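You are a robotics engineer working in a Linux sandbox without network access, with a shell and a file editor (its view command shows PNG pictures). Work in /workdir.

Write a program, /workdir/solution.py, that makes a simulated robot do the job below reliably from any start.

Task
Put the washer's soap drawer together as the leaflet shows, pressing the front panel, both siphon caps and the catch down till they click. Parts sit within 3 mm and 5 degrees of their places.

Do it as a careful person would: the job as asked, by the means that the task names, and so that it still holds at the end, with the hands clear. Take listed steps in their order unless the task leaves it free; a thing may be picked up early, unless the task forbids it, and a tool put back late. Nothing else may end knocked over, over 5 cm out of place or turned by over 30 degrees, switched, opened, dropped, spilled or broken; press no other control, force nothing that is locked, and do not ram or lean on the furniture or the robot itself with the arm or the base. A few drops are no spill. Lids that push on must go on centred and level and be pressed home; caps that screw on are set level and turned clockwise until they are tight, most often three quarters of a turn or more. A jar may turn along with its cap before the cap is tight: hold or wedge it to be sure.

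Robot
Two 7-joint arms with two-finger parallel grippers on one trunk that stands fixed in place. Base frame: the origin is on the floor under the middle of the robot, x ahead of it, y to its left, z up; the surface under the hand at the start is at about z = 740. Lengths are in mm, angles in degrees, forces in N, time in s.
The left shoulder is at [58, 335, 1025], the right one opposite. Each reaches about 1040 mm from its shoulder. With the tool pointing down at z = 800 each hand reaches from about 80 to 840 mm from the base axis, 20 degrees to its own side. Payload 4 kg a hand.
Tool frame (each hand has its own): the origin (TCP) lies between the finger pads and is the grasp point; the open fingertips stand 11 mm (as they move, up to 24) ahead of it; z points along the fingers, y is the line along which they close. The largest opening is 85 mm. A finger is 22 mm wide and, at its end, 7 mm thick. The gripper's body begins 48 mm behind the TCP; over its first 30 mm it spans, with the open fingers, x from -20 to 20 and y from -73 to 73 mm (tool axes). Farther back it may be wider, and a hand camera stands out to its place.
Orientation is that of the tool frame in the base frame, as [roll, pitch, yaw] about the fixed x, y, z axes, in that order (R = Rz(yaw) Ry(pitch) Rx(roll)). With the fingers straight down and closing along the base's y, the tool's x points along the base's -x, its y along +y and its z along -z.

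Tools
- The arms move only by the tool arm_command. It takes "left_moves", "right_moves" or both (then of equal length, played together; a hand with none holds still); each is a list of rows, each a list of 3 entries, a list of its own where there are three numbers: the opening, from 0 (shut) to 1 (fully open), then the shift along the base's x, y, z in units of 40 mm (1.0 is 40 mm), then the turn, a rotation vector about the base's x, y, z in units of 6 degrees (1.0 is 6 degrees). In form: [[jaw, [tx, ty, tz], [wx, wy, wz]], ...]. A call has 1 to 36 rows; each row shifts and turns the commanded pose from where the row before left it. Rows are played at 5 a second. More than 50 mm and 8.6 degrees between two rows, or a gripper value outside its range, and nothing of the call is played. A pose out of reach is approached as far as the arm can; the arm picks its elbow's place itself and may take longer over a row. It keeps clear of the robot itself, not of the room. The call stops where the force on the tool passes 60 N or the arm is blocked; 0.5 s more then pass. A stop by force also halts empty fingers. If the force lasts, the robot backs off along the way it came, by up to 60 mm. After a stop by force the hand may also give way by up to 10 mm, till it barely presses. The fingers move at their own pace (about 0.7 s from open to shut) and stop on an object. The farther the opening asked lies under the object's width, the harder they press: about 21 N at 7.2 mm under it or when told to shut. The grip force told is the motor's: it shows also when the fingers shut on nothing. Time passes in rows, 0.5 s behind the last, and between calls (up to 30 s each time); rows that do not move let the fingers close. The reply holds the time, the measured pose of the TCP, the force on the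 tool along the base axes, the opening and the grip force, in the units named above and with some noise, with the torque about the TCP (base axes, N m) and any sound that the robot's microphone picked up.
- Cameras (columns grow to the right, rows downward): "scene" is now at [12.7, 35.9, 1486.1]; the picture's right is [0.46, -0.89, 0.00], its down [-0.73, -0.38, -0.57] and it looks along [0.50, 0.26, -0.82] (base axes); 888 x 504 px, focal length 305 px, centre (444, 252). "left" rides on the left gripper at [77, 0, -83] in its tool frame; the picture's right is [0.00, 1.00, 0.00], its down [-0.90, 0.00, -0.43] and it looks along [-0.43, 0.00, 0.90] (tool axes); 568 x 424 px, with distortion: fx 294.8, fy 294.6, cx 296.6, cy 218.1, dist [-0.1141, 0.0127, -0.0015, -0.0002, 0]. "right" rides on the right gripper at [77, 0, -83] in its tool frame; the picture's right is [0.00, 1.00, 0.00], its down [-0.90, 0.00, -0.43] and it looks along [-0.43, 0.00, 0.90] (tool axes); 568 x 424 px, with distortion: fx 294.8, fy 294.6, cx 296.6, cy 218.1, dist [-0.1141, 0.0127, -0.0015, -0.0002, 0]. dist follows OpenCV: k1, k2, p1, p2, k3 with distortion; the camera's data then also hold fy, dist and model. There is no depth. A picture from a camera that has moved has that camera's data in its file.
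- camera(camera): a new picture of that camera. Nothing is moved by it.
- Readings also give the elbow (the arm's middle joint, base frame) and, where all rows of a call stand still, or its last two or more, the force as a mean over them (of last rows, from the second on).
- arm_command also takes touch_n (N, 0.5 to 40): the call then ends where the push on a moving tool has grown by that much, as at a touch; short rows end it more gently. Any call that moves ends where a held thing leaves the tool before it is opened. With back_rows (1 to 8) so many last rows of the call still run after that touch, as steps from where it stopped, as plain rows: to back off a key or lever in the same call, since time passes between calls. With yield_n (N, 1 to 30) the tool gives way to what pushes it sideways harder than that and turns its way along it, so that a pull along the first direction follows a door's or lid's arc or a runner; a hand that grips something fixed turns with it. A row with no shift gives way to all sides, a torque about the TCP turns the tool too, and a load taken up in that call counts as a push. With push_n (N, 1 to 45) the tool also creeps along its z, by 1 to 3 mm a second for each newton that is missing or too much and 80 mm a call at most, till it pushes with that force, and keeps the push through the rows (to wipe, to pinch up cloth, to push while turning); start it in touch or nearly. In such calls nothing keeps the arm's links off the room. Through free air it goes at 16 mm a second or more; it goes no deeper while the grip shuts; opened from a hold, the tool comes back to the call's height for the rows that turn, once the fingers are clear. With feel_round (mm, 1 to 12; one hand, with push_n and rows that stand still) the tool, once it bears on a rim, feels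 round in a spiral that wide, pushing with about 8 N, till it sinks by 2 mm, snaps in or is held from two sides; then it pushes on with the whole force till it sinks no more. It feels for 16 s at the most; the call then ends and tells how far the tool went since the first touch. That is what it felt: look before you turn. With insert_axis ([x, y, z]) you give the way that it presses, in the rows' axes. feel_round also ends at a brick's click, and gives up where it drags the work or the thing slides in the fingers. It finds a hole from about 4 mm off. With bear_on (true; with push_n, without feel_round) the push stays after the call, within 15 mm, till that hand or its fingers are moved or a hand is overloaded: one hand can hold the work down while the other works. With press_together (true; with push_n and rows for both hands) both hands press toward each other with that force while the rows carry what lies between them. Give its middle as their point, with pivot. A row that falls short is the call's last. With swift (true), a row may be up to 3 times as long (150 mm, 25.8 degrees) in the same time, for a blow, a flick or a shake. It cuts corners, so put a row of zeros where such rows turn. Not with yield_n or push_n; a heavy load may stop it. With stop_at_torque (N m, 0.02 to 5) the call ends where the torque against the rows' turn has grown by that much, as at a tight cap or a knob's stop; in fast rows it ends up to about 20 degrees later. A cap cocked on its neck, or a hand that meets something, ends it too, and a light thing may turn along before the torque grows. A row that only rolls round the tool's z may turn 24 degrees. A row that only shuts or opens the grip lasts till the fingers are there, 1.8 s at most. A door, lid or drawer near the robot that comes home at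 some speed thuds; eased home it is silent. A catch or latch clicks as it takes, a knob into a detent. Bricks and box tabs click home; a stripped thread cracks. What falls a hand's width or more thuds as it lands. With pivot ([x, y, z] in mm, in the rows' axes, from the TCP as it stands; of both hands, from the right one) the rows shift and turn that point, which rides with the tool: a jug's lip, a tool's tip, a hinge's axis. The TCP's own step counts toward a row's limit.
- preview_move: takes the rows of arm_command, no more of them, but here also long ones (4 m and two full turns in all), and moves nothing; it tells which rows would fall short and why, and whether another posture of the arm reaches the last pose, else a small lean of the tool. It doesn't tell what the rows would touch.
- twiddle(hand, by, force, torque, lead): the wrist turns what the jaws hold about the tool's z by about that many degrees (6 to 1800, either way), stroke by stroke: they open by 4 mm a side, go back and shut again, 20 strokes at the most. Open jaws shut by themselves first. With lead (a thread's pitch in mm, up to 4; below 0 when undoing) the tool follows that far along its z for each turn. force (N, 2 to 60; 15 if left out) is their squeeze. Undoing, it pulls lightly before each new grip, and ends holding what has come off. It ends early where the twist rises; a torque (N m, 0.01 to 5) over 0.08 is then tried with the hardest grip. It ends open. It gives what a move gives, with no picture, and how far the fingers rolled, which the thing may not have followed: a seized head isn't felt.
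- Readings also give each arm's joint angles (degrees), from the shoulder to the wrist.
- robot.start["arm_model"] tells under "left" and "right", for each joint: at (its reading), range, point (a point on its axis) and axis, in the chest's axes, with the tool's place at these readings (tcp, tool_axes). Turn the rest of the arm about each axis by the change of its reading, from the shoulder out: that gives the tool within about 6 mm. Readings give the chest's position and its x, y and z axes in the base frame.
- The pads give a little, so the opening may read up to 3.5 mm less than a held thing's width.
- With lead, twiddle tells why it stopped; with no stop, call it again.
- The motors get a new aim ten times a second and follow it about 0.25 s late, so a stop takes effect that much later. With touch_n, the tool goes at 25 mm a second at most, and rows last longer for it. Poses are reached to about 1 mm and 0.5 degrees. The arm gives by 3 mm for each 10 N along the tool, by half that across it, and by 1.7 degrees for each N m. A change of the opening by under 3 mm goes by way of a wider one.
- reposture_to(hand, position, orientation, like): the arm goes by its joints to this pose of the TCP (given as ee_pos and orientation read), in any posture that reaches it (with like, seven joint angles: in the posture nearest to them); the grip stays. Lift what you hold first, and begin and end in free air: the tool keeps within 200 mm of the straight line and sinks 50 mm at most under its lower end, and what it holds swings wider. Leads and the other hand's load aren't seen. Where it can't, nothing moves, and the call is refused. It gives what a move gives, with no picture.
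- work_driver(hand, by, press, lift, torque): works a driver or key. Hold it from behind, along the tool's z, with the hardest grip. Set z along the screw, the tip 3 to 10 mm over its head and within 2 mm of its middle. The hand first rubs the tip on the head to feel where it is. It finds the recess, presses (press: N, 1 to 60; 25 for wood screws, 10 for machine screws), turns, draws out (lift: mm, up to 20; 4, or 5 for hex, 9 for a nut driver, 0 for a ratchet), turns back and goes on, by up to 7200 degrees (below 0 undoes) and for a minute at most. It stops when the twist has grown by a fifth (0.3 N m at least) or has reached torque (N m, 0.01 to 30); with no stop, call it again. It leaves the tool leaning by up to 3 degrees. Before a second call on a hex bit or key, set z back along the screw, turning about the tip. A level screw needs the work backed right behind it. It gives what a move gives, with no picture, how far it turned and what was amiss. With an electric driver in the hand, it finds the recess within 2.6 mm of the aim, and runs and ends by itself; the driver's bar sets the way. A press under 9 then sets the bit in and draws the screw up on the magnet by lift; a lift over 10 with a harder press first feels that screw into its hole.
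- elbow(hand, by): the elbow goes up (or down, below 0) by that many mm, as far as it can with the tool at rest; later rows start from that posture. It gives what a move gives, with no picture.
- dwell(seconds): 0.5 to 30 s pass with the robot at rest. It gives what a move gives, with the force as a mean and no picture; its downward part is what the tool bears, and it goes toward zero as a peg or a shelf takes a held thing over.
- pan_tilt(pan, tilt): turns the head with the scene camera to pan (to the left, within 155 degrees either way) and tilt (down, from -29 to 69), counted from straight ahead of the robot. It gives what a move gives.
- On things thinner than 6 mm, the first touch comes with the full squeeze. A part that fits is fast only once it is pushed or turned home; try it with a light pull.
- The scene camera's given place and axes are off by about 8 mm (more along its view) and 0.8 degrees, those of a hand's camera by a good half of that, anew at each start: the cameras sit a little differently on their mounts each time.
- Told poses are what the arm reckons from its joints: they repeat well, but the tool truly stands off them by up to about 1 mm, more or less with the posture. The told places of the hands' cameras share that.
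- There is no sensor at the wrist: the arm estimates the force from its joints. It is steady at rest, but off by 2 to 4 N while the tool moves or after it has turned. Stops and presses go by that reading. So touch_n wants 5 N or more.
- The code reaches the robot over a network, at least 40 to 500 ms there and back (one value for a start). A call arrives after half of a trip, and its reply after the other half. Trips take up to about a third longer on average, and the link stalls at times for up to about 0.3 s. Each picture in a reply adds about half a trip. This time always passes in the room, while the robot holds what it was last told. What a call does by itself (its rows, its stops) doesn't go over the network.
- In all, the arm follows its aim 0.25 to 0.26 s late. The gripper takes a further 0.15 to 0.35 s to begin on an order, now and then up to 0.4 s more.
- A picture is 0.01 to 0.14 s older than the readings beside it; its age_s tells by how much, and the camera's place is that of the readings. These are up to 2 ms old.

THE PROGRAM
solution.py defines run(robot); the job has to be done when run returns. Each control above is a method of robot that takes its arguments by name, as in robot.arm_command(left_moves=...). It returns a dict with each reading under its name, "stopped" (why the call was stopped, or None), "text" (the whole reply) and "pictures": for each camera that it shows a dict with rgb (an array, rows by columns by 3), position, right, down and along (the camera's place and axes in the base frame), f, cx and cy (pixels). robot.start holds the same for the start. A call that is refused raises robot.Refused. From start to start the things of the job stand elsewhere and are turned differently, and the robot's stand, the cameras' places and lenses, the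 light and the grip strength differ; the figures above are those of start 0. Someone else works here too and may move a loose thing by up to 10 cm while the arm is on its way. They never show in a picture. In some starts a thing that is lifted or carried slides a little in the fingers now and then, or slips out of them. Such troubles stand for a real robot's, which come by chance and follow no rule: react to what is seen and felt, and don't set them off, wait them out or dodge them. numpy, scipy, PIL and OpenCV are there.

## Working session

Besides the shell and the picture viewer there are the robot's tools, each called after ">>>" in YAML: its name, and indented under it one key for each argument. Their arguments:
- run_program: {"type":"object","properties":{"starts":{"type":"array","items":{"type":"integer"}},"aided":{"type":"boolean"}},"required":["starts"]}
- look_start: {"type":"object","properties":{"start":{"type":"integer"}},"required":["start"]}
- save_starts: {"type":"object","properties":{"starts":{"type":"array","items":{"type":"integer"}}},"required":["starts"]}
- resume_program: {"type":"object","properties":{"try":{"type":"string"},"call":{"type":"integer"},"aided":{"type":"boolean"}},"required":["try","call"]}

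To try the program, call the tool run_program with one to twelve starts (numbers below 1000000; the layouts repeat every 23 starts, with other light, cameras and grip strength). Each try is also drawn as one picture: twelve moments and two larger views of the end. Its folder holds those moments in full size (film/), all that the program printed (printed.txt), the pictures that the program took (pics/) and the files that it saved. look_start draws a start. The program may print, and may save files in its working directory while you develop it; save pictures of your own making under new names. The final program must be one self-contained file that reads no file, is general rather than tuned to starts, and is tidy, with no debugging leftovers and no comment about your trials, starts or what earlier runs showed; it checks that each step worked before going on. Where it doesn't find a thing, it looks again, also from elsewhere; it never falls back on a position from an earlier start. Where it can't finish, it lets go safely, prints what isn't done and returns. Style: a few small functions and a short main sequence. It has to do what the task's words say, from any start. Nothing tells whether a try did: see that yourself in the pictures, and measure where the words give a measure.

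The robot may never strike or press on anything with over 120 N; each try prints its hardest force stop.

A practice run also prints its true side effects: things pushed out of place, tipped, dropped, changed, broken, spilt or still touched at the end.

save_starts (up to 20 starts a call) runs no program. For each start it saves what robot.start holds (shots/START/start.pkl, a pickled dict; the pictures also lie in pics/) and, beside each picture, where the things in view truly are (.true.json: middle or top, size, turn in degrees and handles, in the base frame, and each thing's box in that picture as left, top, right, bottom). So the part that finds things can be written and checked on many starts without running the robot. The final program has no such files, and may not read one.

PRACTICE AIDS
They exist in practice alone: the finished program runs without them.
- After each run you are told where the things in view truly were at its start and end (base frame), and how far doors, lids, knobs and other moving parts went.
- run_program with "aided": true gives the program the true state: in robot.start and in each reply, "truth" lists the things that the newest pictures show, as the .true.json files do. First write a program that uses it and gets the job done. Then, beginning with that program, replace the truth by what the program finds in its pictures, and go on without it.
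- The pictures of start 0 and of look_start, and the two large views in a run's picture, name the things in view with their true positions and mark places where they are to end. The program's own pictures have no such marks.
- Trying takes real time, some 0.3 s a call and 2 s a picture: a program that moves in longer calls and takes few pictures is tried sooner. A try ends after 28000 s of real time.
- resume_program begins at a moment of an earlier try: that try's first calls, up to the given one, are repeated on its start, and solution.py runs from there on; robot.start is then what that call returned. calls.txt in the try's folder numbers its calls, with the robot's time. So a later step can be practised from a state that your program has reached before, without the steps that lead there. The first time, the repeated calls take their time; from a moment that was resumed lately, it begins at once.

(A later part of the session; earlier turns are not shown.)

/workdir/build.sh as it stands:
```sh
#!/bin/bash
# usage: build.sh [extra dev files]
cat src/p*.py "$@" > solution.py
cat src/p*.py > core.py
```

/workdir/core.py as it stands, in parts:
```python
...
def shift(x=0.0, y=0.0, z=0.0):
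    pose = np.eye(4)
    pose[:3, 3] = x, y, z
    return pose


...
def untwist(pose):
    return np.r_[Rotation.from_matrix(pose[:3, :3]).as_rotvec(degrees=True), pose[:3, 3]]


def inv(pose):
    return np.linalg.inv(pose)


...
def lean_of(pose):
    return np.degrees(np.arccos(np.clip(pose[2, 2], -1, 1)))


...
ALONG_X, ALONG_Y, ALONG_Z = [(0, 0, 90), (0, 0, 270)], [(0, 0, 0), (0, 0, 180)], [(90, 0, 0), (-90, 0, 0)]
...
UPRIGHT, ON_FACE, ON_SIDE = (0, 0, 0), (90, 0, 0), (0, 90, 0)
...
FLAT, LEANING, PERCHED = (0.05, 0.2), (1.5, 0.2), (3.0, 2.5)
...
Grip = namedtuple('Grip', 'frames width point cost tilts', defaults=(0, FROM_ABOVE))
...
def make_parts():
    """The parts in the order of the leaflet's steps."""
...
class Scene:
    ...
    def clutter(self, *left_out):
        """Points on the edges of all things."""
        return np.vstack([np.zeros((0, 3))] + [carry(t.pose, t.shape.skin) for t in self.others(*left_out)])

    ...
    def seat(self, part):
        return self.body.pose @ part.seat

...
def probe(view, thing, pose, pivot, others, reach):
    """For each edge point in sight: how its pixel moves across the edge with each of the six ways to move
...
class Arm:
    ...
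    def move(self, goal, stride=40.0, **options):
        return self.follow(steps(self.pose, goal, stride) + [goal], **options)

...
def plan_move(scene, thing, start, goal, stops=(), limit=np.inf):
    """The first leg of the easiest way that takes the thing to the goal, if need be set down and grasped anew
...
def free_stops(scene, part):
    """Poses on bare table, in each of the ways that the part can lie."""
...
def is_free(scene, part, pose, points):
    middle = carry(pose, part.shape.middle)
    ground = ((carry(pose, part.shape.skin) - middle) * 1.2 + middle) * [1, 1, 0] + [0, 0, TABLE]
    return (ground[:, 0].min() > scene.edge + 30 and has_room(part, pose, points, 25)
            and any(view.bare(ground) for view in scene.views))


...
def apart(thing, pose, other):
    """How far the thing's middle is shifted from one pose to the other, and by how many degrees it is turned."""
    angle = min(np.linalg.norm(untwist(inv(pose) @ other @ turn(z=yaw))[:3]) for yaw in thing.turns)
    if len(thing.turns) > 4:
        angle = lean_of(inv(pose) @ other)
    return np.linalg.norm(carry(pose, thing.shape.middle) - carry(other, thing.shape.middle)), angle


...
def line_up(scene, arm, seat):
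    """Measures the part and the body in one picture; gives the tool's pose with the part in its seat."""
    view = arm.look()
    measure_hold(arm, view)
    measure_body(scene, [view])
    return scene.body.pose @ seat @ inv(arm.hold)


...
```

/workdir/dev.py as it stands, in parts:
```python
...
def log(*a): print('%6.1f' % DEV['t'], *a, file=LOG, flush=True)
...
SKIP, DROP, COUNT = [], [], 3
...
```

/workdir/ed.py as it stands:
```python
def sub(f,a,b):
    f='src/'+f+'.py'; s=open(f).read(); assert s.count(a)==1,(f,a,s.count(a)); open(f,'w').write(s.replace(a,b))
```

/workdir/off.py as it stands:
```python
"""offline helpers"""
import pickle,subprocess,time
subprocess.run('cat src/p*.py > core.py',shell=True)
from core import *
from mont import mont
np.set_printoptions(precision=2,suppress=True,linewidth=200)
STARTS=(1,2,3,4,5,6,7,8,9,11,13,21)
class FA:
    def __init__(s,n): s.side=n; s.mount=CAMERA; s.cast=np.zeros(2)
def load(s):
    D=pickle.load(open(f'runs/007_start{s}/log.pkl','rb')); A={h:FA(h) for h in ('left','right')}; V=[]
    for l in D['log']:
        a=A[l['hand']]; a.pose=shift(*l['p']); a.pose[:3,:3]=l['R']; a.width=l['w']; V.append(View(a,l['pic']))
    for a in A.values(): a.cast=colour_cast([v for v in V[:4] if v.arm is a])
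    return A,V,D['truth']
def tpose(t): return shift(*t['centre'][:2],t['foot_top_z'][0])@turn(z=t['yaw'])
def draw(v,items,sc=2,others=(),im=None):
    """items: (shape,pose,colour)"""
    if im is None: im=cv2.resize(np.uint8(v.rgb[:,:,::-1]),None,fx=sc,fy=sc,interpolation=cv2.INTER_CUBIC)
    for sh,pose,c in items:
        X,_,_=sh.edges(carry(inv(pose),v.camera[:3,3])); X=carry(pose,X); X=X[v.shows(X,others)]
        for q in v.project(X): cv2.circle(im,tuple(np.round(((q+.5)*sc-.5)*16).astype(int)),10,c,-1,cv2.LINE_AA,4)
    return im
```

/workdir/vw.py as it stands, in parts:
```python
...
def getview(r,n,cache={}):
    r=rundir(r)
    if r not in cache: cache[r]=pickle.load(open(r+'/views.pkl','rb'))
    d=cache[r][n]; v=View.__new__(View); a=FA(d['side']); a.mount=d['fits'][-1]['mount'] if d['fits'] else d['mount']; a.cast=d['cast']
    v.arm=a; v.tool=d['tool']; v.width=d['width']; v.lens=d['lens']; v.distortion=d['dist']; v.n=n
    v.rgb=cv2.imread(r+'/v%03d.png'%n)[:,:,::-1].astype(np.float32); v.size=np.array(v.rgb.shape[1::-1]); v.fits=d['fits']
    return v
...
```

>>> run_program:
  starts: [118,123,120,125,127,128,130,131,132,134,135,136]

```text
start 118: the program ran to its end; ended at 524 s after 272 calls; force stops 0; side effects: none; picture: runs/032_start118/film.png
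truly, at the start (base frame, mm): soap drawer body middle [627.0, 33.0, 771.0], turned 96.0 degrees; blue grille middle [517.0, 193.0, 753.0], turned -83.0 degrees; yellow grille middle [445.0, -37.0, 753.0], turned 68.0 degrees; tablet sieve middle [524.0, -289.0, 762.0], turned -106.0 degrees; liquid gate middle [627.0, -221.0, 781.0], turned -102.0 degrees; powder comb middle [667.0, -229.0, 781.0], turned -102.0 degrees; blue siphon cap middle [719.0, 246.0, 758.0], turned -70.0 degrees; yellow siphon cap middle [582.0, -115.0, 758.0], turned 155.0 degrees; release catch middle [404.0, 280.0, 751.0], turned -103.0 degrees; drawer front panel middle [542.0, 368.0, 773.0], turned 27.0 degrees; small pine holder middle [647.0, -225.0, 753.0], turned -12.0 degrees
truly, at the end (base frame, mm): soap drawer body middle [624.0, 33.0, 771.0], turned 96.0 degrees; blue grille middle [662.0, 36.0, 801.0], turned -84.0 degrees; yellow grille middle [569.0, 82.0, 801.0], turned 96.0 degrees; tablet sieve middle [667.0, 92.0, 796.0], turned -84.0 degrees; liquid gate middle [660.0, -18.0, 779.0], turned -84.0 degrees; powder comb middle [565.0, -29.0, 779.0], turned -84.0 degrees; blue siphon cap middle [662.0, 37.0, 766.0], turned -20.0 degrees; yellow siphon cap middle [569.0, 82.0, 766.0], turned 83.0 degrees; release catch middle [563.0, 26.0, 797.0], turned -84.0 degrees; drawer front panel middle [729.0, 43.0, 774.0], turned 96.0 degrees
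Looking again: the blue siphon cap is not where it was

start 123: the program ran to its end; ended at 1663 s after 1032 calls; force stops 0; side effects: none; picture: runs/032_start123/film.png
truly, at the start (base frame, mm): soap drawer body middle [707.0, 103.0, 771.0], turned 92.0 degrees; blue grille middle [509.0, 136.0, 753.0], turned 20.0 degrees; yellow grille middle [494.0, -94.0, 753.0], turned -110.0 degrees; tablet sieve middle [798.0, -184.0, 762.0], turned 141.0 degrees; liquid gate middle [618.0, -79.0, 781.0], turned -96.0 degrees; powder comb middle [657.0, -83.0, 781.0], turned -96.0 degrees; blue siphon cap middle [741.0, 250.0, 758.0], turned 29.0 degrees; yellow siphon cap middle [793.0, -35.0, 758.0], turned -79.0 degrees; release catch middle [532.0, 276.0, 751.0], turned -80.0 degrees; drawer front panel middle [554.0, 388.0, 773.0], turned 153.0 degrees; small pine holder middle [638.0, -81.0, 753.0], turned -6.0 degrees
truly, at the end (base frame, mm): soap drawer body middle [720.0, 72.0, 771.0], turned 142.0 degrees; blue grille middle [744.0, 103.0, 801.0], turned -38.0 degrees; yellow grille middle [647.0, 66.0, 801.0], turned -38.0 degrees; tablet sieve middle [798.0, -184.0, 762.0], turned 141.0 degrees; liquid gate middle [778.0, 67.0, 812.0], turned -29.0 degrees; powder comb middle [724.0, -13.0, 779.0], turned -38.0 degrees; release catch middle [532.0, 276.0, 751.0], turned -80.0 degrees; drawer front panel middle [785.0, 155.0, 774.0], turned 142.0 degrees
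Looking again: the front panel cannot be put in as it is held
Looking again: the yellow siphon cap is not where it was
Looking again: the liquid gate does not go in
Looking again: the liquid gate does not go in
Looking again: the liquid gate does not go in
Looking again: the liquid gate does not go in
Looking again: the liquid gate does not go in
Looking again: the liquid gate does not go in
Looking again: the liquid gate does not go in
Looking again: the liquid gate does not go in
Looking again: the liquid gate does not go in
Stopped because the liquid gate does not go in. Not done: liquid gate, tablet sieve, release catch.

start 120: the program ran to its end; ended at 479 s after 251 calls; force stops 0; side effects: none; picture: runs/032_start120/film.png
truly, at the start (base frame, mm): soap drawer body middle [679.0, 108.0, 771.0], turned -91.0 degrees; blue grille middle [831.0, 289.0, 753.0], turned -177.0 degrees; yellow grille middle [503.0, 84.0, 753.0], turned 8.0 degrees; tablet sieve middle [631.0, -312.0, 762.0], turned 143.0 degrees; liquid gate middle [756.0, -173.0, 781.0], turned -105.0 degrees; powder comb middle [795.0, -184.0, 781.0], turned -105.0 degrees; blue siphon cap middle [723.0, 256.0, 758.0], turned -81.0 degrees; yellow siphon cap middle [826.0, 78.0, 758.0], turned -6.0 degrees; release catch middle [604.0, 304.0, 751.0], turned 81.0 degrees; drawer front panel middle [592.0, 381.0, 773.0], turned 10.0 degrees; small pine holder middle [775.0, -178.0, 753.0], turned -15.0 degrees
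truly, at the end (base frame, mm): soap drawer body middle [683.0, 107.0, 771.0], turned -91.0 degrees; blue grille middle [645.0, 108.0, 801.0], turned 89.0 degrees; yellow grille middle [733.0, 51.0, 801.0], turned 89.0 degrees; tablet sieve middle [634.0, 53.0, 796.0], turned -91.0 degrees; liquid gate middle [654.0, 163.0, 779.0], turned -91.0 degrees; powder comb middle [749.0, 161.0, 779.0], turned -91.0 degrees; blue siphon cap middle [646.0, 107.0, 767.0], turned -23.0 degrees; yellow siphon cap middle [732.0, 51.0, 766.0], turned -109.0 degrees; release catch middle [745.0, 106.0, 797.0], turned 89.0 degrees; drawer front panel middle [578.0, 109.0, 774.0], turned -91.0 degrees

start 125: the program ran to its end; ended at 427 s after 254 calls; force stops 0; side effects: none; picture: runs/032_start125/film.png
truly, at the start (base frame, mm): soap drawer body middle [678.0, 18.0, 771.0], turned 15.0 degrees; blue grille middle [507.0, 75.0, 753.0], turned -171.0 degrees; yellow grille middle [599.0, -380.0, 753.0], turned 79.0 degrees; tablet sieve middle [524.0, -257.0, 762.0], turned -18.0 degrees; liquid gate middle [799.0, -255.0, 781.0], turned -78.0 degrees; powder comb middle [839.0, -247.0, 781.0], turned -78.0 degrees; blue siphon cap middle [681.0, 179.0, 758.0], turned -110.0 degrees; yellow siphon cap middle [605.0, -162.0, 758.0], turned -119.0 degrees; release catch middle [544.0, 184.0, 751.0], turned -156.0 degrees; drawer front panel middle [611.0, 333.0, 773.0], turned 37.0 degrees; small pine holder middle [819.0, -251.0, 753.0], turned 12.0 degrees
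truly, at the end (base frame, mm): soap drawer body middle [680.0, 18.0, 771.0], turned 15.0 degrees; blue grille middle [690.0, -18.0, 801.0], turned 15.0 degrees; yellow grille middle [720.0, 81.0, 801.0], turned 15.0 degrees; tablet sieve middle [745.0, -14.0, 796.0], turned 15.0 degrees; liquid gate middle [634.0, -24.0, 779.0], turned 15.0 degrees; powder comb middle [610.0, 67.0, 779.0], turned 15.0 degrees; release catch middle [664.0, 78.0, 797.0], turned -165.0 degrees; drawer front panel middle [706.0, -83.0, 774.0], turned 15.0 degrees

start 127: the program ran to its end; ended at 808 s after 334 calls; force stops 0; side effects: none; picture: runs/032_start127/film.png
truly, at the start (base frame, mm): soap drawer body middle [687.0, -17.0, 771.0], turned 177.0 degrees; blue grille middle [583.0, 166.0, 753.0], turned -169.0 degrees; yellow grille middle [528.0, -281.0, 753.0], turned 168.0 degrees; tablet sieve middle [526.0, -99.0, 762.0], turned -18.0 degrees; liquid gate middle [715.0, -232.0, 781.0], turned -103.0 degrees; powder comb middle [754.0, -241.0, 781.0], turned -103.0 degrees; blue siphon cap middle [704.0, 172.0, 758.0], turned -86.0 degrees; yellow siphon cap middle [659.0, -192.0, 758.0], turned -109.0 degrees; release catch middle [475.0, 74.0, 751.0], turned 4.0 degrees; drawer front panel middle [601.0, 313.0, 773.0], turned 163.0 degrees; small pine holder middle [734.0, -236.0, 753.0], turned -13.0 degrees
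truly, at the end (base frame, mm): soap drawer body middle [688.0, -35.0, 771.0], turned 176.0 degrees; blue grille middle [691.0, 2.0, 801.0], turned 176.0 degrees; yellow grille middle [630.0, -81.0, 801.0], turned 176.0 degrees; tablet sieve middle [636.0, 17.0, 796.0], turned -4.0 degrees; blue siphon cap middle [690.0, 3.0, 766.0], turned -96.0 degrees; release catch middle [684.0, -97.0, 797.0], turned -4.0 degrees; drawer front panel middle [695.0, 70.0, 774.0], turned 176.0 degrees
Looking again: the front panel slipped out of the fingers
Looking again: the front panel slipped out of the fingers

start 128: the program ran to its end; ended at 715 s after 306 calls; force stops 0; side effects: none; picture: runs/032_start128/film.png
truly, at the start (base frame, mm): soap drawer body middle [650.0, 19.0, 771.0], turned -3.0 degrees; blue grille middle [651.0, 211.0, 753.0], turned -46.0 degrees; yellow grille middle [533.0, -227.0, 753.0], turned 163.0 degrees; tablet sieve middle [506.0, 38.0, 762.0], turned 1.0 degrees; liquid gate middle [825.0, -245.0, 781.0], turned -71.0 degrees; powder comb middle [863.0, -232.0, 781.0], turned -71.0 degrees; blue siphon cap middle [769.0, 192.0, 758.0], turned -87.0 degrees; yellow siphon cap middle [731.0, -177.0, 758.0], turned -124.0 degrees; release catch middle [486.0, 152.0, 751.0], turned -110.0 degrees; drawer front panel middle [645.0, 334.0, 773.0], turned 1.0 degrees
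truly, at the end (base frame, mm): soap drawer body middle [651.0, 21.0, 771.0], turned -3.0 degrees; blue grille middle [650.0, -18.0, 801.0], turned 177.0 degrees; yellow grille middle [708.0, 69.0, 801.0], turned 178.0 degrees; tablet sieve middle [704.0, -30.0, 796.0], turned -3.0 degrees; liquid gate middle [595.0, -7.0, 779.0], turned -2.0 degrees; powder comb middle [599.0, 88.0, 779.0], turned -2.0 degrees; release catch middle [654.0, 83.0, 797.0], turned 178.0 degrees; drawer front panel middle [646.0, -84.0, 774.0], turned -3.0 degrees
Looking again: the blue siphon cap is not where it was
Looking again: the yellow grille slipped out of the fingers

start 130: the program ran to its end; ended at 558 s after 292 calls; force stops 0; side effects: none; picture: runs/032_start130/film.png
truly, at the start (base frame, mm): soap drawer body middle [649.0, 0.0, 771.0], turned 89.0 degrees; blue grille middle [443.0, 65.0, 753.0], turned -175.0 degrees; yellow grille middle [448.0, -99.0, 753.0], turned 15.0 degrees; tablet sieve middle [477.0, -323.0, 762.0], turned -67.0 degrees; liquid gate middle [531.0, -193.0, 781.0], turned -93.0 degrees; powder comb middle [571.0, -195.0, 781.0], turned -93.0 degrees; blue siphon cap middle [708.0, 163.0, 758.0], turned 73.0 degrees; yellow siphon cap middle [646.0, -133.0, 758.0], turned -75.0 degrees; release catch middle [567.0, 176.0, 751.0], turned -13.0 degrees; drawer front panel middle [620.0, 300.0, 773.0], turned -12.0 degrees; small pine holder middle [551.0, -194.0, 753.0], turned -3.0 degrees
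truly, at the end (base frame, mm): soap drawer body middle [650.0, -1.0, 771.0], turned 89.0 degrees; blue grille middle [688.0, -2.0, 801.0], turned -91.0 degrees; yellow grille middle [601.0, 54.0, 801.0], turned 89.0 degrees; tablet sieve middle [700.0, 53.0, 796.0], turned -91.0 degrees; liquid gate middle [680.0, -56.0, 779.0], turned -91.0 degrees; powder comb middle [584.0, -55.0, 779.0], turned -91.0 degrees; blue siphon cap middle [688.0, -2.0, 766.0], turned -49.0 degrees; yellow siphon cap middle [601.0, 55.0, 767.0], turned 77.0 degrees; release catch middle [588.0, -1.0, 797.0], turned 88.0 degrees; drawer front panel middle [755.0, -3.0, 774.0], turned 89.0 degrees; small pine holder middle [550.0, -195.0, 753.0], turned -3.0 degrees
Looking again: the blue siphon cap is not where it was

start 131: the program ran to its end; ended at 495 s after 253 calls; force stops 0; side effects: none; picture: runs/032_start131/film.png
truly, at the start (base frame, mm): soap drawer body middle [652.0, 47.0, 771.0], turned -6.0 degrees; blue grille middle [525.0, 297.0, 753.0], turned -72.0 degrees; yellow grille middle [626.0, -120.0, 753.0], turned 105.0 degrees; tablet sieve middle [498.0, -103.0, 762.0], turned 10.0 degrees; liquid gate middle [587.0, -234.0, 781.0], turned -102.0 degrees; powder comb middle [627.0, -242.0, 781.0], turned -102.0 degrees; blue siphon cap middle [807.0, 137.0, 758.0], turned -130.0 degrees; yellow siphon cap middle [755.0, -110.0, 758.0], turned -95.0 degrees; release catch middle [457.0, 114.0, 751.0], turned -86.0 degrees; drawer front panel middle [692.0, 351.0, 773.0], turned -112.0 degrees; small pine holder middle [607.0, -238.0, 753.0], turned -12.0 degrees
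truly, at the end (base frame, mm): soap drawer body middle [652.0, 51.0, 771.0], turned -6.0 degrees; blue grille middle [649.0, 14.0, 801.0], turned 174.0 degrees; yellow grille middle [713.0, 95.0, 801.0], turned 174.0 degrees; tablet sieve middle [702.0, -3.0, 796.0], turned -6.0 degrees; liquid gate middle [595.0, 27.0, 779.0], turned -6.0 degrees; powder comb middle [605.0, 121.0, 779.0], turned -6.0 degrees; release catch middle [659.0, 113.0, 797.0], turned 174.0 degrees; drawer front panel middle [641.0, -53.0, 774.0], turned -6.0 degrees; small pine holder middle [606.0, -238.0, 753.0], turned -12.0 degrees

start 132: the program ran to its end; ended at 464 s after 255 calls; force stops 0; side effects: none; picture: runs/032_start132/film.png
truly, at the start (base frame, mm): soap drawer body middle [606.0, 32.0, 771.0], turned 174.0 degrees; blue grille middle [418.0, 67.0, 753.0], turned -137.0 degrees; yellow grille middle [420.0, -59.0, 753.0], turned -57.0 degrees; tablet sieve middle [577.0, -217.0, 762.0], turned -133.0 degrees; liquid gate middle [704.0, -287.0, 781.0], turned -94.0 degrees; powder comb middle [744.0, -289.0, 781.0], turned -94.0 degrees; blue siphon cap middle [704.0, 198.0, 758.0], turned -93.0 degrees; yellow siphon cap middle [650.0, -106.0, 758.0], turned -110.0 degrees; release catch middle [400.0, 194.0, 751.0], turned -125.0 degrees; drawer front panel middle [568.0, 283.0, 773.0], turned 9.0 degrees; small pine holder middle [724.0, -288.0, 753.0], turned -4.0 degrees; leaflet middle [847.0, 67.0, 873.0], turned -89.0 degrees
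truly, at the end (base frame, mm): soap drawer body middle [610.0, 29.0, 771.0], turned 174.0 degrees; blue grille middle [614.0, 66.0, 801.0], turned 174.0 degrees; yellow grille middle [550.0, -16.0, 801.0], turned -6.0 degrees; tablet sieve middle [560.0, 83.0, 796.0], turned 174.0 degrees; liquid gate middle [668.0, 52.0, 779.0], turned -6.0 degrees; powder comb middle [658.0, -42.0, 779.0], turned -6.0 degrees; release catch middle [603.0, -33.0, 797.0], turned 174.0 degrees; drawer front panel middle [621.0, 133.0, 774.0], turned 174.0 degrees

start 134: the program ran to its end; ended at 673 s after 316 calls; force stops 0; side effects: none; picture: runs/032_start134/film.png
truly, at the start (base frame, mm): soap drawer body middle [693.0, 129.0, 771.0], turned 171.0 degrees; blue grille middle [534.0, 246.0, 753.0], turned 10.0 degrees; yellow grille middle [491.0, 50.0, 753.0], turned -150.0 degrees; tablet sieve middle [596.0, -95.0, 762.0], turned -95.0 degrees; liquid gate middle [753.0, -143.0, 781.0], turned -117.0 degrees; powder comb middle [789.0, -161.0, 781.0], turned -117.0 degrees; blue siphon cap middle [690.0, 290.0, 758.0], turned -62.0 degrees; yellow siphon cap middle [722.0, -21.0, 758.0], turned -96.0 degrees; release catch middle [438.0, 263.0, 751.0], turned -31.0 degrees; drawer front panel middle [648.0, 427.0, 773.0], turned 4.0 degrees
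truly, at the end (base frame, mm): soap drawer body middle [695.0, 126.0, 771.0], turned 170.0 degrees; blue grille middle [702.0, 163.0, 801.0], turned 170.0 degrees; yellow grille middle [633.0, 86.0, 801.0], turned 170.0 degrees; tablet sieve middle [650.0, 182.0, 796.0], turned -10.0 degrees; liquid gate middle [755.0, 146.0, 779.0], turned -10.0 degrees; powder comb middle [738.0, 52.0, 779.0], turned -10.0 degrees; release catch middle [685.0, 65.0, 797.0], turned -10.0 degrees; drawer front panel middle [713.0, 229.0, 774.0], turned 170.0 degrees
Looking again: the yellow grille slipped out of the fingers
Looking again: the release catch is not where it was

start 135: the program ran to its end; ended at 492 s after 259 calls; force stops 0; side effects: none; picture: runs/032_start135/film.png
truly, at the start (base frame, mm): soap drawer body middle [653.0, 131.0, 771.0], turned -94.0 degrees; blue grille middle [474.0, 75.0, 753.0], turned 156.0 degrees; yellow grille middle [492.0, -128.0, 753.0], turned -121.0 degrees; tablet sieve middle [653.0, -41.0, 762.0], turned -8.0 degrees; liquid gate middle [601.0, -207.0, 781.0], turned -72.0 degrees; powder comb middle [639.0, -195.0, 781.0], turned -72.0 degrees; blue siphon cap middle [705.0, 260.0, 758.0], turned -92.0 degrees; yellow siphon cap middle [743.0, 5.0, 758.0], turned -7.0 degrees; release catch middle [447.0, 266.0, 751.0], turned -17.0 degrees; drawer front panel middle [614.0, 344.0, 773.0], turned -19.0 degrees; small pine holder middle [620.0, -201.0, 753.0], turned 18.0 degrees
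truly, at the end (base frame, mm): soap drawer body middle [659.0, 130.0, 771.0], turned -94.0 degrees; blue grille middle [621.0, 133.0, 801.0], turned -94.0 degrees; yellow grille middle [705.0, 72.0, 801.0], turned -94.0 degrees; tablet sieve middle [607.0, 78.0, 796.0], turned -94.0 degrees; liquid gate middle [632.0, 187.0, 779.0], turned -94.0 degrees; powder comb middle [727.0, 180.0, 779.0], turned -94.0 degrees; blue siphon cap middle [621.0, 132.0, 766.0], turned -59.0 degrees; yellow siphon cap middle [705.0, 72.0, 766.0], turned 44.0 degrees; release catch middle [720.0, 126.0, 797.0], turned 86.0 degrees; drawer front panel middle [554.0, 137.0, 774.0], turned -94.0 degrees

start 136: the program ran to its end; ended at 647 s after 313 calls; force stops 0; side effects: none; picture: runs/032_start136/film.png
truly, at the start (base frame, mm): soap drawer body middle [664.0, -86.0, 771.0], turned 25.0 degrees; blue grille middle [478.0, 0.0, 753.0], turned -176.0 degrees; yellow grille middle [479.0, -264.0, 753.0], turned 12.0 degrees; tablet sieve middle [801.0, -426.0, 762.0], turned 45.0 degrees; liquid gate middle [658.0, -335.0, 781.0], turned -76.0 degrees; powder comb middle [696.0, -326.0, 781.0], turned -76.0 degrees; blue siphon cap middle [694.0, 172.0, 758.0], turned -88.0 degrees; yellow siphon cap middle [743.0, -258.0, 758.0], turned 99.0 degrees; release catch middle [429.0, 99.0, 751.0], turned -75.0 degrees; drawer front panel middle [552.0, 211.0, 773.0], turned 157.0 degrees; small pine holder middle [677.0, -330.0, 753.0], turned 14.0 degrees
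truly, at the end (base frame, mm): soap drawer body middle [665.0, -85.0, 771.0], turned 25.0 degrees; blue grille middle [681.0, -119.0, 801.0], turned 25.0 degrees; yellow grille middle [694.0, -16.0, 801.0], turned 25.0 degrees; tablet sieve middle [736.0, -106.0, 796.0], turned 25.0 degrees; liquid gate middle [628.0, -135.0, 779.0], turned -155.0 degrees; powder comb middle [588.0, -49.0, 779.0], turned -155.0 degrees; blue siphon cap middle [681.0, -119.0, 766.0], turned -112.0 degrees; yellow siphon cap middle [694.0, -17.0, 766.0], turned 137.0 degrees; release catch middle [639.0, -29.0, 797.0], turned -155.0 degrees; drawer front panel middle [709.0, -180.0, 774.0], turned 25.0 degrees; small pine holder middle [677.0, -330.0, 753.0], turned 14.0 degrees
Looking again: the front panel slipped out of the fingers
Looking again: the release catch is not where it was
```

```bash
cd /workdir; awk '/PLAN liquid gate pick/{n++} n==1' runs/032_start123/log.txt | grep -vE "find |leaflet" | head -44 | cut -c1-135; grep "PLAN liquid gate pick" runs/032_start123/log.txt | cut -c1-90
```

```text
 482.4 PLAN liquid gate pick left w4 cost 28 tilts 16 16 seat cpu 0
 492.6    fit liquid gate v [81] [-0.2 -0.  -0.5 -1.  -0.6 -0. ] 1.00
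 496.5    fit liquid gate v [82] [-0.6  0.  -0.2  0.3  0.6 -0. ] 1.00
 500.2    fit liquid gate v [83] [ 0.3 -0.   0.1 -0.2  0.1 -0. ] 0.99
 500.2    fit liquid gate v [83] [ 0.1  1.6 -0.1 -0.   0.1 -4. ] 0.99
 500.2    fit liquid gate v [83] [ 0.2  6.6 -0.4 -0.5  0.1 -7.7] 0.81
 500.2   held 3.9 [ 0.1 -0.4  0.1 -0.8 -0.4 -0.3]
 500.2 PLAN liquid gate held left w-0 cost 11 tilts 16 16 seat cpu 0
 503.7    fit liquid gate v [84] [-0.  -0.2 -0.1 -0.3  0.3 -0. ] 0.83
 503.7    fit liquid gate v [84] [-0.   0.3 -0.  -0.2  0.  -0.7] 0.84
 503.7    fit liquid gate v [84] [ 0.   0.1 -0.1 -0.2  0.  -0.5] 0.83
 503.7    fit drawer body v [84] [-0.1 -0.2  0.3 -0.1 -0.6 -0.2] 0.98
 505.8    fit liquid gate v [85] [-0.  -0.2 -0.2 -0.6  0.3 -0. ] 0.86
 505.8    fit liquid gate v [85] [ 0.1  0.6 -0.  -0.8  0.1 -0.3] 0.97
 505.8    fit liquid gate v [85] [ 0.1  6.5 -0.1 -4.2  0.2  1.8] 0.62
 505.8    fit drawer body v [85] [-0.2 -0.3 -0.  -0.4  0.1 -0.5] 0.99
 507.3    fit liquid gate v [86] [ 0.2 -0.  -0.1 -0.4  0.4 -0. ] 0.90
 507.3    fit liquid gate v [86] [-0.2 -6.3 -0.1 -1.3  0.1  0.2] 1.00
 507.3    fit liquid gate v [86] [-0.  -3.5 -0.   3.6 -0.   2.2] 1.00
 507.3    fit drawer body v [86] [-0.2 -0.3 -0.  -0.   0.1 -0.4] 0.98
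 508.8    fit liquid gate v [87] [ 0.  0. -0. -0. -0.  0.] 0.00
 508.8    fit liquid gate v [87] [-0.  -0.1 -0.  -0.1 -0.   0.4] 1.00
 508.8    fit liquid gate v [87] [-0.  -3.5 -0.   3.2  0.   2.8] 1.00
 508.8    fit drawer body v [87] [-0.2 -0.3  0.1  0.1  0.1 -0.1] 0.97
 513.9    > left stopped in row 6 (left hand): TOUCH |  F [-0.7  1.1 -0.9]
 513.9   down 45.5 F [-0.7  1.1 -0.9] w 3.9
 515.4    fit liquid gate v [88] [-0.  -0.   0.  -0.   0.1  0. ] 1.00
 515.4    fit liquid gate v [88] [-0.   9.6 -0.1 -2.9 -0.1 -0.5] 0.92
 515.4    fit liquid gate v [88] [-0.1 -1.1  0.1 -0.6  0.   2.4] 1.00
 515.4    fit drawer body v [88] [-0.  -0.  -0.1  0.1  0.1 -0.1] 0.97
 516.9    fit liquid gate v [89] [-0. -0.  0.  0.  0.  0.] 1.00
 516.9    fit liquid gate v [89] [ 0.  10.6 -0.2 -3.8 -0.1 -1.6] 0.95
 516.9    fit liquid gate v [89] [-0.1 -0.2  0.  -0.7  0.   2. ] 1.00
 516.9    fit drawer body v [89] [-0.  -0.   0.   0.1 -0.  -0. ] 0.97
 518.4    fit liquid gate v [90] [-0.1  0.1  0.   0.2  0.   0. ] 1.00
 518.4    fit liquid gate v [90] [-0.  -0.1  0.  -0.  -0.   0.5] 1.00
 518.4    fit liquid gate v [90] [-0.  -0.1  0.  -0.3  0.   1.1] 1.00
 518.4    fit drawer body v [90] [-0.  -0.  -0.   0.1  0.3  0.2] 0.95
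 519.9    fit liquid gate v [91] [-0.   0.1  0.   0.2 -0.   0. ] 1.00
 519.9    fit liquid gate v [91] [-0.  -0.2  0.   0.1 -0.   0.2] 1.00
 519.9    fit liquid gate v [91] [-0.  -0.6  0.   0.  -0.   0.4] 1.00
 519.9    fit drawer body v [91] [-0.  -0.  -0.1  0.1 -0.1  0.2] 0.96
 524.8    > left stopped in row 6 (left hand): TOUCH |  F [-0.3 -0.5  0. ]
 524.8   down 46.0 F [-0.3 -0.5  0. ] w 3.9
 482.4 PLAN liquid gate pick left w4 cost 28 tilts 16 16 seat cpu 0
```

```bash
cd /workdir && awk '/PLAN liquid gate pick/{n++} n==1' runs/032_start123/log.txt | grep -E "down|TROUBLE|SET DOWN|PLAN|FALLEN" | head -22 | cut -c1-100; python3 vw.py 032_start123 1.3 3 130,110,470,400 83 84 85 86 87 87r
```

```text
 482.4 PLAN liquid gate pick left w4 cost 28 tilts 16 16 seat cpu 0
 500.2 PLAN liquid gate held left w-0 cost 11 tilts 16 16 seat cpu 0
 513.9   down 45.5 F [-0.7  1.1 -0.9] w 3.9
 524.8   down 46.0 F [-0.3 -0.5  0. ] w 3.9
 535.4   down 46.7 F [-0.4  0.   2. ] w 3.9
 546.4   down 46.1 F [-1.7  0.4  0.6] w 3.9
 557.4   down 46.7 F [-0.7  0.6  1.4] w 3.9
 568.6   down 46.1 F [-1.1 -0.1  0.8] w 3.9
 570.1 TROUBLE in insert the liquid gate does not go in
 593.2 PLAN liquid gate held left w-0 cost 14 tilts 8 25 seat cpu 0
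 617.0   down 46.5 F [0.2 0.9 0.2] w 3.9
 627.8   down 46.4 F [-0.9  0.   0. ] w 3.9
 638.7   down 46.3 F [-0.2 -0.2 -0.3] w 3.9
 650.0   down 46.4 F [ 0.4  0.3 -1.5] w 3.9
 660.9   down 46.3 F [-0.6  0.8  0.2] w 3.9
 671.7   down 46.0 F [-0.7  0.3  0.5] w 3.9
 673.2 TROUBLE in insert the liquid gate does not go in
 716.2 PLAN liquid gate held left w-0 cost 14 tilts 0 25 seat cpu 0
 738.2   down 46.4 F [-1.2  0.3  0.4] w 3.9
 748.8   down 46.1 F [-1.2  1.5 -0.2] w 3.9
 759.6   down 46.4 F [-0.9  0.1  1.2] w 3.9
 770.4   down 46.3 F [-0.1  0.7  0.3] w 3.9
```

View /workdir/v/a.png

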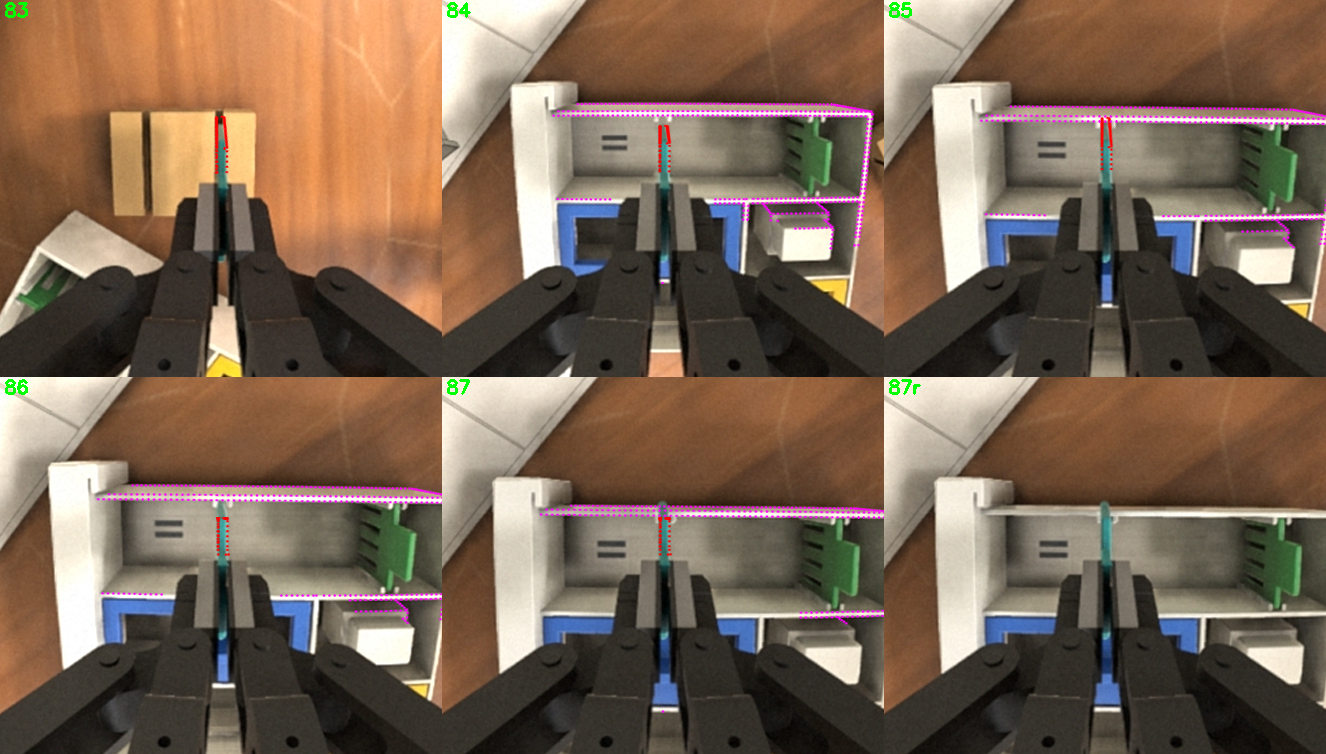

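```bash
cd /workdir && cat vw.py | head -30; cat > t33.py <<'E'
"""all accepted in-hand slides, with the counts of outline points"""
from vw import *
import glob,os,pickle
T={t.name:t for t in make_parts()}
for d in sorted(glob.glob('runs/0[23]*')):
    r=os.path.basename(d)
    if int(r[:3]) in (23,24,25,26,27,29) or not os.path.exists(d+'/views.pkl'): continue
    for n,rec in enumerate(pickle.load(open(d+'/views.pkl','rb'))):
        fs=[f for f in rec['fits'] if f['pivot'] is not None]
        if len(fs)!=3 or (r=='032_start123' and n>88): continue
        p=T[fs[0]['name']]; pose,match=fs[0]['pose'],fs[0]['match']
        for f,play,least in zip(fs[1:],(1,2),(0,.65)):
            if f['match']>max(match+.1*play,least) and max(apart(p,pose,f['pose']))>2:
                v=getview(r,n); v.arm.mount=f['mount']; c=[int(probe(v,p,q,q,[],2)[2].sum()) for q in (pose,f['pose'])]
                new=(2*f['match']-1)*c[1]>(2*(match+.1*play)-1)*c[0]
                print(r[:3],r[9:],'v%d'%n,p.name[-5:],'w%d'%round(rec['width']),'%.2f>%.2f'%(match,f['match']),c,untwist(inv(f['pivot'])@f['pose']@inv(pose)@f['pivot'])[[1,3,5]].round(1),'' if new else 'NOW REJECTED')
                pose,match=f['pose'],f['match']
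E
python3 t33.py
```

```text
"""usage: vw.py RUNDIR scale cols crop(x0,y0,x1,y1|-) n..."""
from off import *
import sys,glob
class R: start=pickle.load(open('shots/0/start.pkl','rb'))
SC=Scene(R); TH={t.name:t for t in SC.parts+[SC.body,SC.holder,SC.leaflet]}
import copy
def rundir(r): return glob.glob(f'runs/*{r}*')[0] if not r.startswith('runs') else r
def getview(r,n,cache={}):
    r=rundir(r)
    if r not in cache: cache[r]=pickle.load(open(r+'/views.pkl','rb'))
    d=cache[r][n]; v=View.__new__(View); a=FA(d['side']); a.mount=d['fits'][-1]['mount'] if d['fits'] else d['mount']; a.cast=d['cast']
    v.arm=a; v.tool=d['tool']; v.width=d['width']; v.lens=d['lens']; v.distortion=d['dist']; v.n=n
    v.rgb=cv2.imread(r+'/v%03d.png'%n)[:,:,::-1].astype(np.float32); v.size=np.array(v.rgb.shape[1::-1]); v.fits=d['fits']
    return v
def oth(f):
    o=[]
    for n,p in f['others']: t=copy.copy(TH[n]); t.pose=p; o.append(t)
    return o
if __name__=='__main__':
    r=sys.argv[1]; sc=float(sys.argv[2]); ims=[]
    for n in sys.argv[5:]:
        v=getview(r,int(n.rstrip('r'))); im=draw(v,[],sc)
        if not n.endswith('r'):
            for f in {f['name']:f for f in v.fits}.values(): im=draw(v,[(TH[f['name']].shape,f['pose'],(255,0,255) if 'body' in f['name'] else (0,0,255))],sc,oth(f),im)
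        if sys.argv[4]!='-': x0,y0,x1,y1=(int(float(k)*sc) for k in sys.argv[4].split(',')); im=im[y0:y1,x0:x1].copy()
        cv2.putText(im,n,(4,16),0,.6,(0,255,0),2); ims.append(im)
    mont(ims,int(sys.argv[3]),'v/a.png')
021 89 v56  comb w4 0.00>1.00 [12, 15] [-0.9 -0.8  3.9] 
022 88 v109 sieve w4 0.58>0.92 [115, 117] [-2.  -1.2  6.5] 
022 90 v53 rille w6 0.35>0.87 [178, 174] [-1.1 -1.8  9.5] 
022 90 v85 catch w30 0.66>0.91 [63, 63] [-1.7 -0.4  2.2] 
028 101 v48 rille w30 0.50>0.93 [194, 193] [-0.2 -1.5  4.2] 
028 96 v29 n cap w21 0.51>0.67 [39, 22] [-8.8 -3.2  3. ] NOW REJECTED
028 96 v32 n cap w21 0.68>0.91 [22, 34] [ 4.7  0.6 -1. ] 
028 96 v50 rille w6 0.71>0.84 [139, 141] [-0.3 -0.6  2. ] 
028 96 v54 rille w6 0.54>0.89 [141, 147] [-1.2 -0.9  3.4] 
028 96 v86 sieve w4 0.78>0.91 [110, 111] [ 0.6 -2.2  4.5] 
028 97 v24 n cap w21 0.56>0.72 [38, 23] [-9.4 -2.5  2.2] NOW REJECTED
028 97 v25 n cap w21 0.62>0.75 [23, 43] [11.6 -2.2  1.8] 
028 97 v47 rille w30 0.66>0.96 [178, 181] [ 0.8 -2.   3.4] 
028 97 v48 rille w30 0.64>0.94 [183, 186] [ 0.9 -2.1  3.5] 
028 97 v63  gate w26 0.45>0.72 [30, 30] [2.7 0.  0. ] 
030 102 v21 n cap w21 0.52>0.64 [34, 31] [-4.6  4.4 -3.7] 
030 104 v64  gate w4 0.78>0.92 [40, 12] [-6.6  0.5 -0.9] NOW REJECTED
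030 104 v65  gate w4 0.80>0.93 [12, 52] [ 8.3 -1.8  2.6] 
030 105 v65  gate w26 0.44>0.62 [64, 66] [-0.8 -1.9  4.9] 
030 107 v67 rille w6 0.61>0.82 [140, 140] [ 0.  -0.6  1.9] 
030 107 v109 catch w30 0.89>1.00 [62, 63] [ 2.  -0.8  0.8] 
030 108 v48 rille w6 0.53>0.86 [170, 167] [ 1.1 -0.8  3.5] 
030 109 v66  gate w26 0.50>0.68 [78, 74] [-1.6 -1.   6.2] 
031 116 v28 n cap w20 0.69>0.84 [41, 37] [ 1.9 -2.8  3. ] 
031 119 v55  comb w26 0.40>0.57 [206, 208] [-0.9  2.1 -2.5] 
031 123 v79  gate w4 0.84>1.00 [27, 15] [-3.4 -2.4 -3.7] NOW REJECTED
031 123 v80  gate w4 0.00>0.92 [15, 30] [4.  1.7 1.4] 
031 123 v81  gate w4 0.88>1.00 [35, 14] [-5.  -0.7 -1. ] NOW REJECTED
031 123 v82  gate w4 0.00>0.88 [14, 31] [5.  0.8 3. ] 
031 124 v101  gate w26 0.45>0.77 [40, 52] [ 3.2 -0.3  0.5] 
031 124 v102  gate w26 0.69>0.98 [41, 40] [-0.9 -0.   2.3] 
031 133 v31 n cap w21 0.47>0.58 [34, 34] [ 2.1 -2.6  2.6] 
032 120 v22 n cap w21 0.65>0.81 [39, 41] [ 2.2 -3.5  3.8] 
032 123 v86  gate w4 0.90>1.00 [27, 14] [-6.3 -1.3  0.2] NOW REJECTED
032 123 v87  gate w4 0.00>1.00 [14, 15] [-3.5  3.2  2.8] 
032 125 v13 panel w21 0.65>0.86 [156, 157] [0.1 0.5 3.2] 
032 125 v51 rille w6 0.64>0.79 [172, 172] [ 2.2 -0.7  2.3] 
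032 125 v57  comb w26 0.73>0.89 [165, 169] [-2.1  0.3  4.6] 
032 131 v22 n cap w21 0.74>0.95 [42, 36] [ 1.1 -1.6  1.6] 
032 131 v25 n cap w21 0.66>0.79 [36, 38] [ 2.6 -4.3  4.3] 
032 131 v73 sieve w4 0.73>0.96 [113, 114] [ 0.6 -2.2  4.2] 
032 134 v18 panel w21 0.65>0.76 [113, 150] [3.  0.3 3.9] 
032 135 v14 panel w21 0.61>0.87 [113, 105] [ 0.3 -4.2  1.1] 
032 135 v30 n cap w21 0.23>0.90 [33, 44] [-1.8  1.3  8.8] 
032 136 v54 rille w6 0.46>0.82 [145, 147] [ 0.6 -1.6  4.6] 
032 136 v62 rille w6 0.37>0.80 [174, 175] [ 0.  -1.2  4.6] 
032 136 v91 sieve w4 0.59>0.95 [114, 116] [ 0.7 -3.   5.4] 
```

```bash
cd /workdir && python3 - <<'E'
from ed import sub
sub('p3_see','outline.sum() < 12','outline.sum() < 8')
sub('p3_see','''def calibrate(arm''','''def evidence(view, thing, pose, match):
    """By how many the outline points that match outnumber those that don't."""
    return (2 * match - 1) * probe(view, thing, pose, pose, [], 2)[2].sum()


def calibrate(arm''')
sub('p6_steps','''        if better > max(match + 0.1 * play, least) and max(apart(part, pose, slid)) > 2:
''','''        bar = match + 0.1 * play
        clear = better > max(bar, least) and evidence(view, part, slid, better) > evidence(view, part, pose, bar)
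        if clear and max(apart(part, pose, slid)) > 2:
''')
sub('p2_things','Grip(ALONG_Y, 4, (0, 0, 65), 6)','Grip(ALONG_Y, 4, (0, 0, 65), 14)')
sub('p5_plan','''def free_stops(scene, part):
    """Poses on bare table, in each of the ways that the part can lie."""
    rng, points = np.random.default_rng(0), scene.clutter(part)
    for rest in part.rests:
''','''def free_stops(scene, part, rests):
    """Poses on bare table, in each of these ways to lie."""
    rng, points = np.random.default_rng(0), scene.clutter(part)
    for rest in rests:
''')
sub('p5_plan','''        yield from itertools.islice((pose for pose in poses if is_free(scene, part, pose, points)), 240 // len(part.rests))
''','''        free = (pose for pose in poses if is_free(scene, part, pose, points))
        yield from itertools.islice(free, 240 // len(rests))
''')
sub('p5_plan','''    limit = direct.cost if direct else np.inf
    return plan_move(scene, part, part.pose, scene.seat(part), list(free_stops(scene, part)), limit) or direct
''','''    stops, limit = list(free_stops(scene, part, part.rests)), direct.cost if direct else np.inf
    return plan_move(scene, part, part.pose, scene.seat(part), stops, limit) or direct
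''')
sub('p6_steps','''    """Sets the part in hand down on the table, if there is a way to."""
    part = arm.load
    plan = next(filter(None, (plan_move(scene, part, part.pose, stop) for stop in free_stops(scene, part))), None)
''','''    """Sets the part in hand down on the table; a plate that can't be laid flat is set on its foot."""
    part = arm.load
    stops = free_stops(scene, part, part.rests + [UPRIGHT] * bool(part.foot))
    plan = next(filter(None, (plan_move(scene, part, part.pose, stop) for stop in stops)), None)
''')
sub('p6_steps','goal, FLAT, lean_of(goal) > 1','goal, FLAT, lean_of(goal) > 1 or part.foot > 0')
E
./build.sh dev.py
timeout 550 python3 dry.py 2>&1 | python3 -c "
import sys
for l in sys.stdin:
    w=l.split(); print(w[0],[x for x in w if x[:3] in('pco','lga') or 'TROUBLE' in x or '!' in x or 'Error' in x],end='; ')" | tr -d "',"
```

```text
0 [pcoR16/26 lgaR0/26]; 1 [pcoR24/26 lgaR40/26]; 2 [pcoL8/26 lgaR0/26]; 3 [pcoR0/26 lgaR0/26]; 4 [pcoL0/26 lgaL0/26]; 5 [pcoR40/26 lgaR24/26]; 6 [pcoR0/26 lgaR16/26]; 7 [pcoR56/4 lgaR24/26]; 8 [pcoR8/26 lgaR24/26]; 9 [pcoR16/26 lgaR16/26]; 10 [pcoR16/26 lgaR8/26]; 11 [pcoR0/26 lgaR0/26]; 12 [pcoR16/26 lgaR16/4]; 13 [pcoR24/26 lgaR16/26]; 14 [pcoR0/26 lgaR0/26]; 15 [pcoR0/26 lgaR0/26]; 16 [pcoR8/26 lgaR0/26]; 17 [pcoR0/26 lgaR8/26]; 18 [pcoR8/26 lgaR24/26]; 19 [pcoR32/26 lgaR48/26]; 20 [pcoL24/4 lgaR24/26]; 21 [pcoR0/26 lgaR0/26]; 22 [pcoR8/26 lgaR0/26]; 
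```

```bash
cd /workdir && grep -hE "PLAN (powder comb|liquid gate) pick" runs/018*/log.txt runs/02[128]*/log.txt runs/03*/log.txt | grep seat | sed -E 's/.* (w[0-9]+) cost.* tilts ([0-9]+) ([0-9]+).*/\1 \3/' | sort -k1,1 -k2n | uniq -c | awk '{printf "%s@%s x%s, ",$2,$3,$1}'; echo
cat > inj2.py <<'E'
# forces the thickness grip for the plates and fakes a failed insertion, once for each plate (aided runs only)
SKIP = ['front panel', 'yellow siphon cap', 'blue siphon cap', 'yellow grille', 'blue grille', 'tablet sieve', 'release catch']; DROP = []; WHERE = (0, 1)
_lower2 = lower; FAKE = Counter()
def lower(scene, arm, seat):
    FAKE[arm.load.name] += 1
    if FAKE[arm.load.name] <= 6:
        arm.move(shift(z=arm.load.stroke + 8) @ line_up(scene, arm, seat), 8); arm.load.misses.clear(); log('INJECTED', arm.load.name, 'jam'); return 59.0
    return _lower2(scene, arm, seat)
_mp = make_parts
def make_parts():
    ps = _mp()
    for p in ps:
        if p.foot: p.misses[26] = p.misses[50] = p.misses[70] = 5
    return ps
E
./build.sh dev.py inj2.py
```

```text
w26@0 x38, w26@8 x14, w26@16 x10, w26@24 x10, w26@40 x6, w4@8 x4, w4@16 x8, w4@24 x2, w4@32 x1, w4@56 x2, 
```

>>> run_program:
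  starts: [1,19]
  aided: true

```text
start 1: the program ran to its end; ended at 785 s after 242 calls; force stops 0; side effects: none; picture: runs/033_start1/film.png
truly, at the start (base frame, mm): soap drawer body middle [697.0, 112.0, 771.0], turned 170.0 degrees; blue grille middle [526.0, 209.0, 753.0], turned 161.0 degrees; yellow grille middle [521.0, -55.0, 753.0], turned -30.0 degrees; tablet sieve middle [523.0, -166.0, 762.0], turned 107.0 degrees; liquid gate middle [672.0, -154.0, 781.0], turned -100.0 degrees; powder comb middle [712.0, -160.0, 781.0], turned -100.0 degrees; blue siphon cap middle [769.0, 295.0, 758.0], turned -82.0 degrees; yellow siphon cap middle [817.0, -41.0, 758.0], turned -80.0 degrees; release catch middle [633.0, 265.0, 751.0], turned 103.0 degrees; drawer front panel middle [653.0, 405.0, 773.0], turned -39.0 degrees; small pine holder middle [692.0, -157.0, 753.0], turned -10.0 degrees
truly, at the end (base frame, mm): soap drawer body middle [697.0, 112.0, 771.0], turned 170.0 degrees; blue grille middle [526.0, 209.0, 753.0], turned 161.0 degrees; yellow grille middle [521.0, -55.0, 753.0], turned -30.0 degrees; tablet sieve middle [523.0, -166.0, 762.0], turned 107.0 degrees; liquid gate middle [672.0, -153.0, 781.0], turned -100.0 degrees; powder comb middle [507.0, -322.0, 742.0], turned 36.0 degrees; blue siphon cap middle [769.0, 295.0, 758.0], turned -82.0 degrees; yellow siphon cap middle [817.0, -41.0, 758.0], turned -80.0 degrees; release catch middle [633.0, 265.0, 751.0], turned 103.0 degrees; drawer front panel middle [653.0, 405.0, 773.0], turned -39.0 degrees
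Looking again: the powder comb does not go in
Looking again: the fingers missed the powder comb
Looking again: the fingers missed the powder comb
Looking again: the fingers missed the powder comb
Looking again: the fingers missed the powder comb
Stopped because gave up. Not done: powder comb, liquid gate, tablet sieve, release catch.

start 19: the program ran to its end; ended at 618 s after 267 calls; force stops 0; side effects: none; picture: runs/033_start19/film.png
truly, at the start (base frame, mm): soap drawer body middle [693.0, 129.0, 771.0], turned 171.0 degrees; blue grille middle [534.0, 246.0, 753.0], turned 10.0 degrees; yellow grille middle [491.0, 50.0, 753.0], turned -150.0 degrees; tablet sieve middle [596.0, -95.0, 762.0], turned -95.0 degrees; liquid gate middle [753.0, -143.0, 781.0], turned -117.0 degrees; powder comb middle [789.0, -161.0, 781.0], turned -117.0 degrees; blue siphon cap middle [690.0, 290.0, 758.0], turned -62.0 degrees; yellow siphon cap middle [722.0, -21.0, 758.0], turned -96.0 degrees; release catch middle [438.0, 263.0, 751.0], turned -31.0 degrees; drawer front panel middle [648.0, 427.0, 773.0], turned 4.0 degrees
truly, at the end (base frame, mm): soap drawer body middle [693.0, 129.0, 771.0], turned 171.0 degrees; blue grille middle [534.0, 246.0, 753.0], turned 10.0 degrees; yellow grille middle [491.0, 50.0, 753.0], turned -150.0 degrees; tablet sieve middle [596.0, -95.0, 762.0], turned -95.0 degrees; liquid gate middle [752.0, 150.0, 779.0], turned 170.0 degrees; powder comb middle [737.0, 57.0, 779.0], turned -9.0 degrees; blue siphon cap middle [690.0, 290.0, 758.0], turned -62.0 degrees; yellow siphon cap middle [722.0, -21.0, 758.0], turned -96.0 degrees; release catch middle [438.0, 263.0, 751.0], turned -31.0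 degrees; drawer front panel middle [648.0, 427.0, 773.0], turned 4.0 degrees
Looking again: the powder comb does not go in
Looking again: the liquid gate does not go in
Looking again: the fingers missed the liquid gate
```

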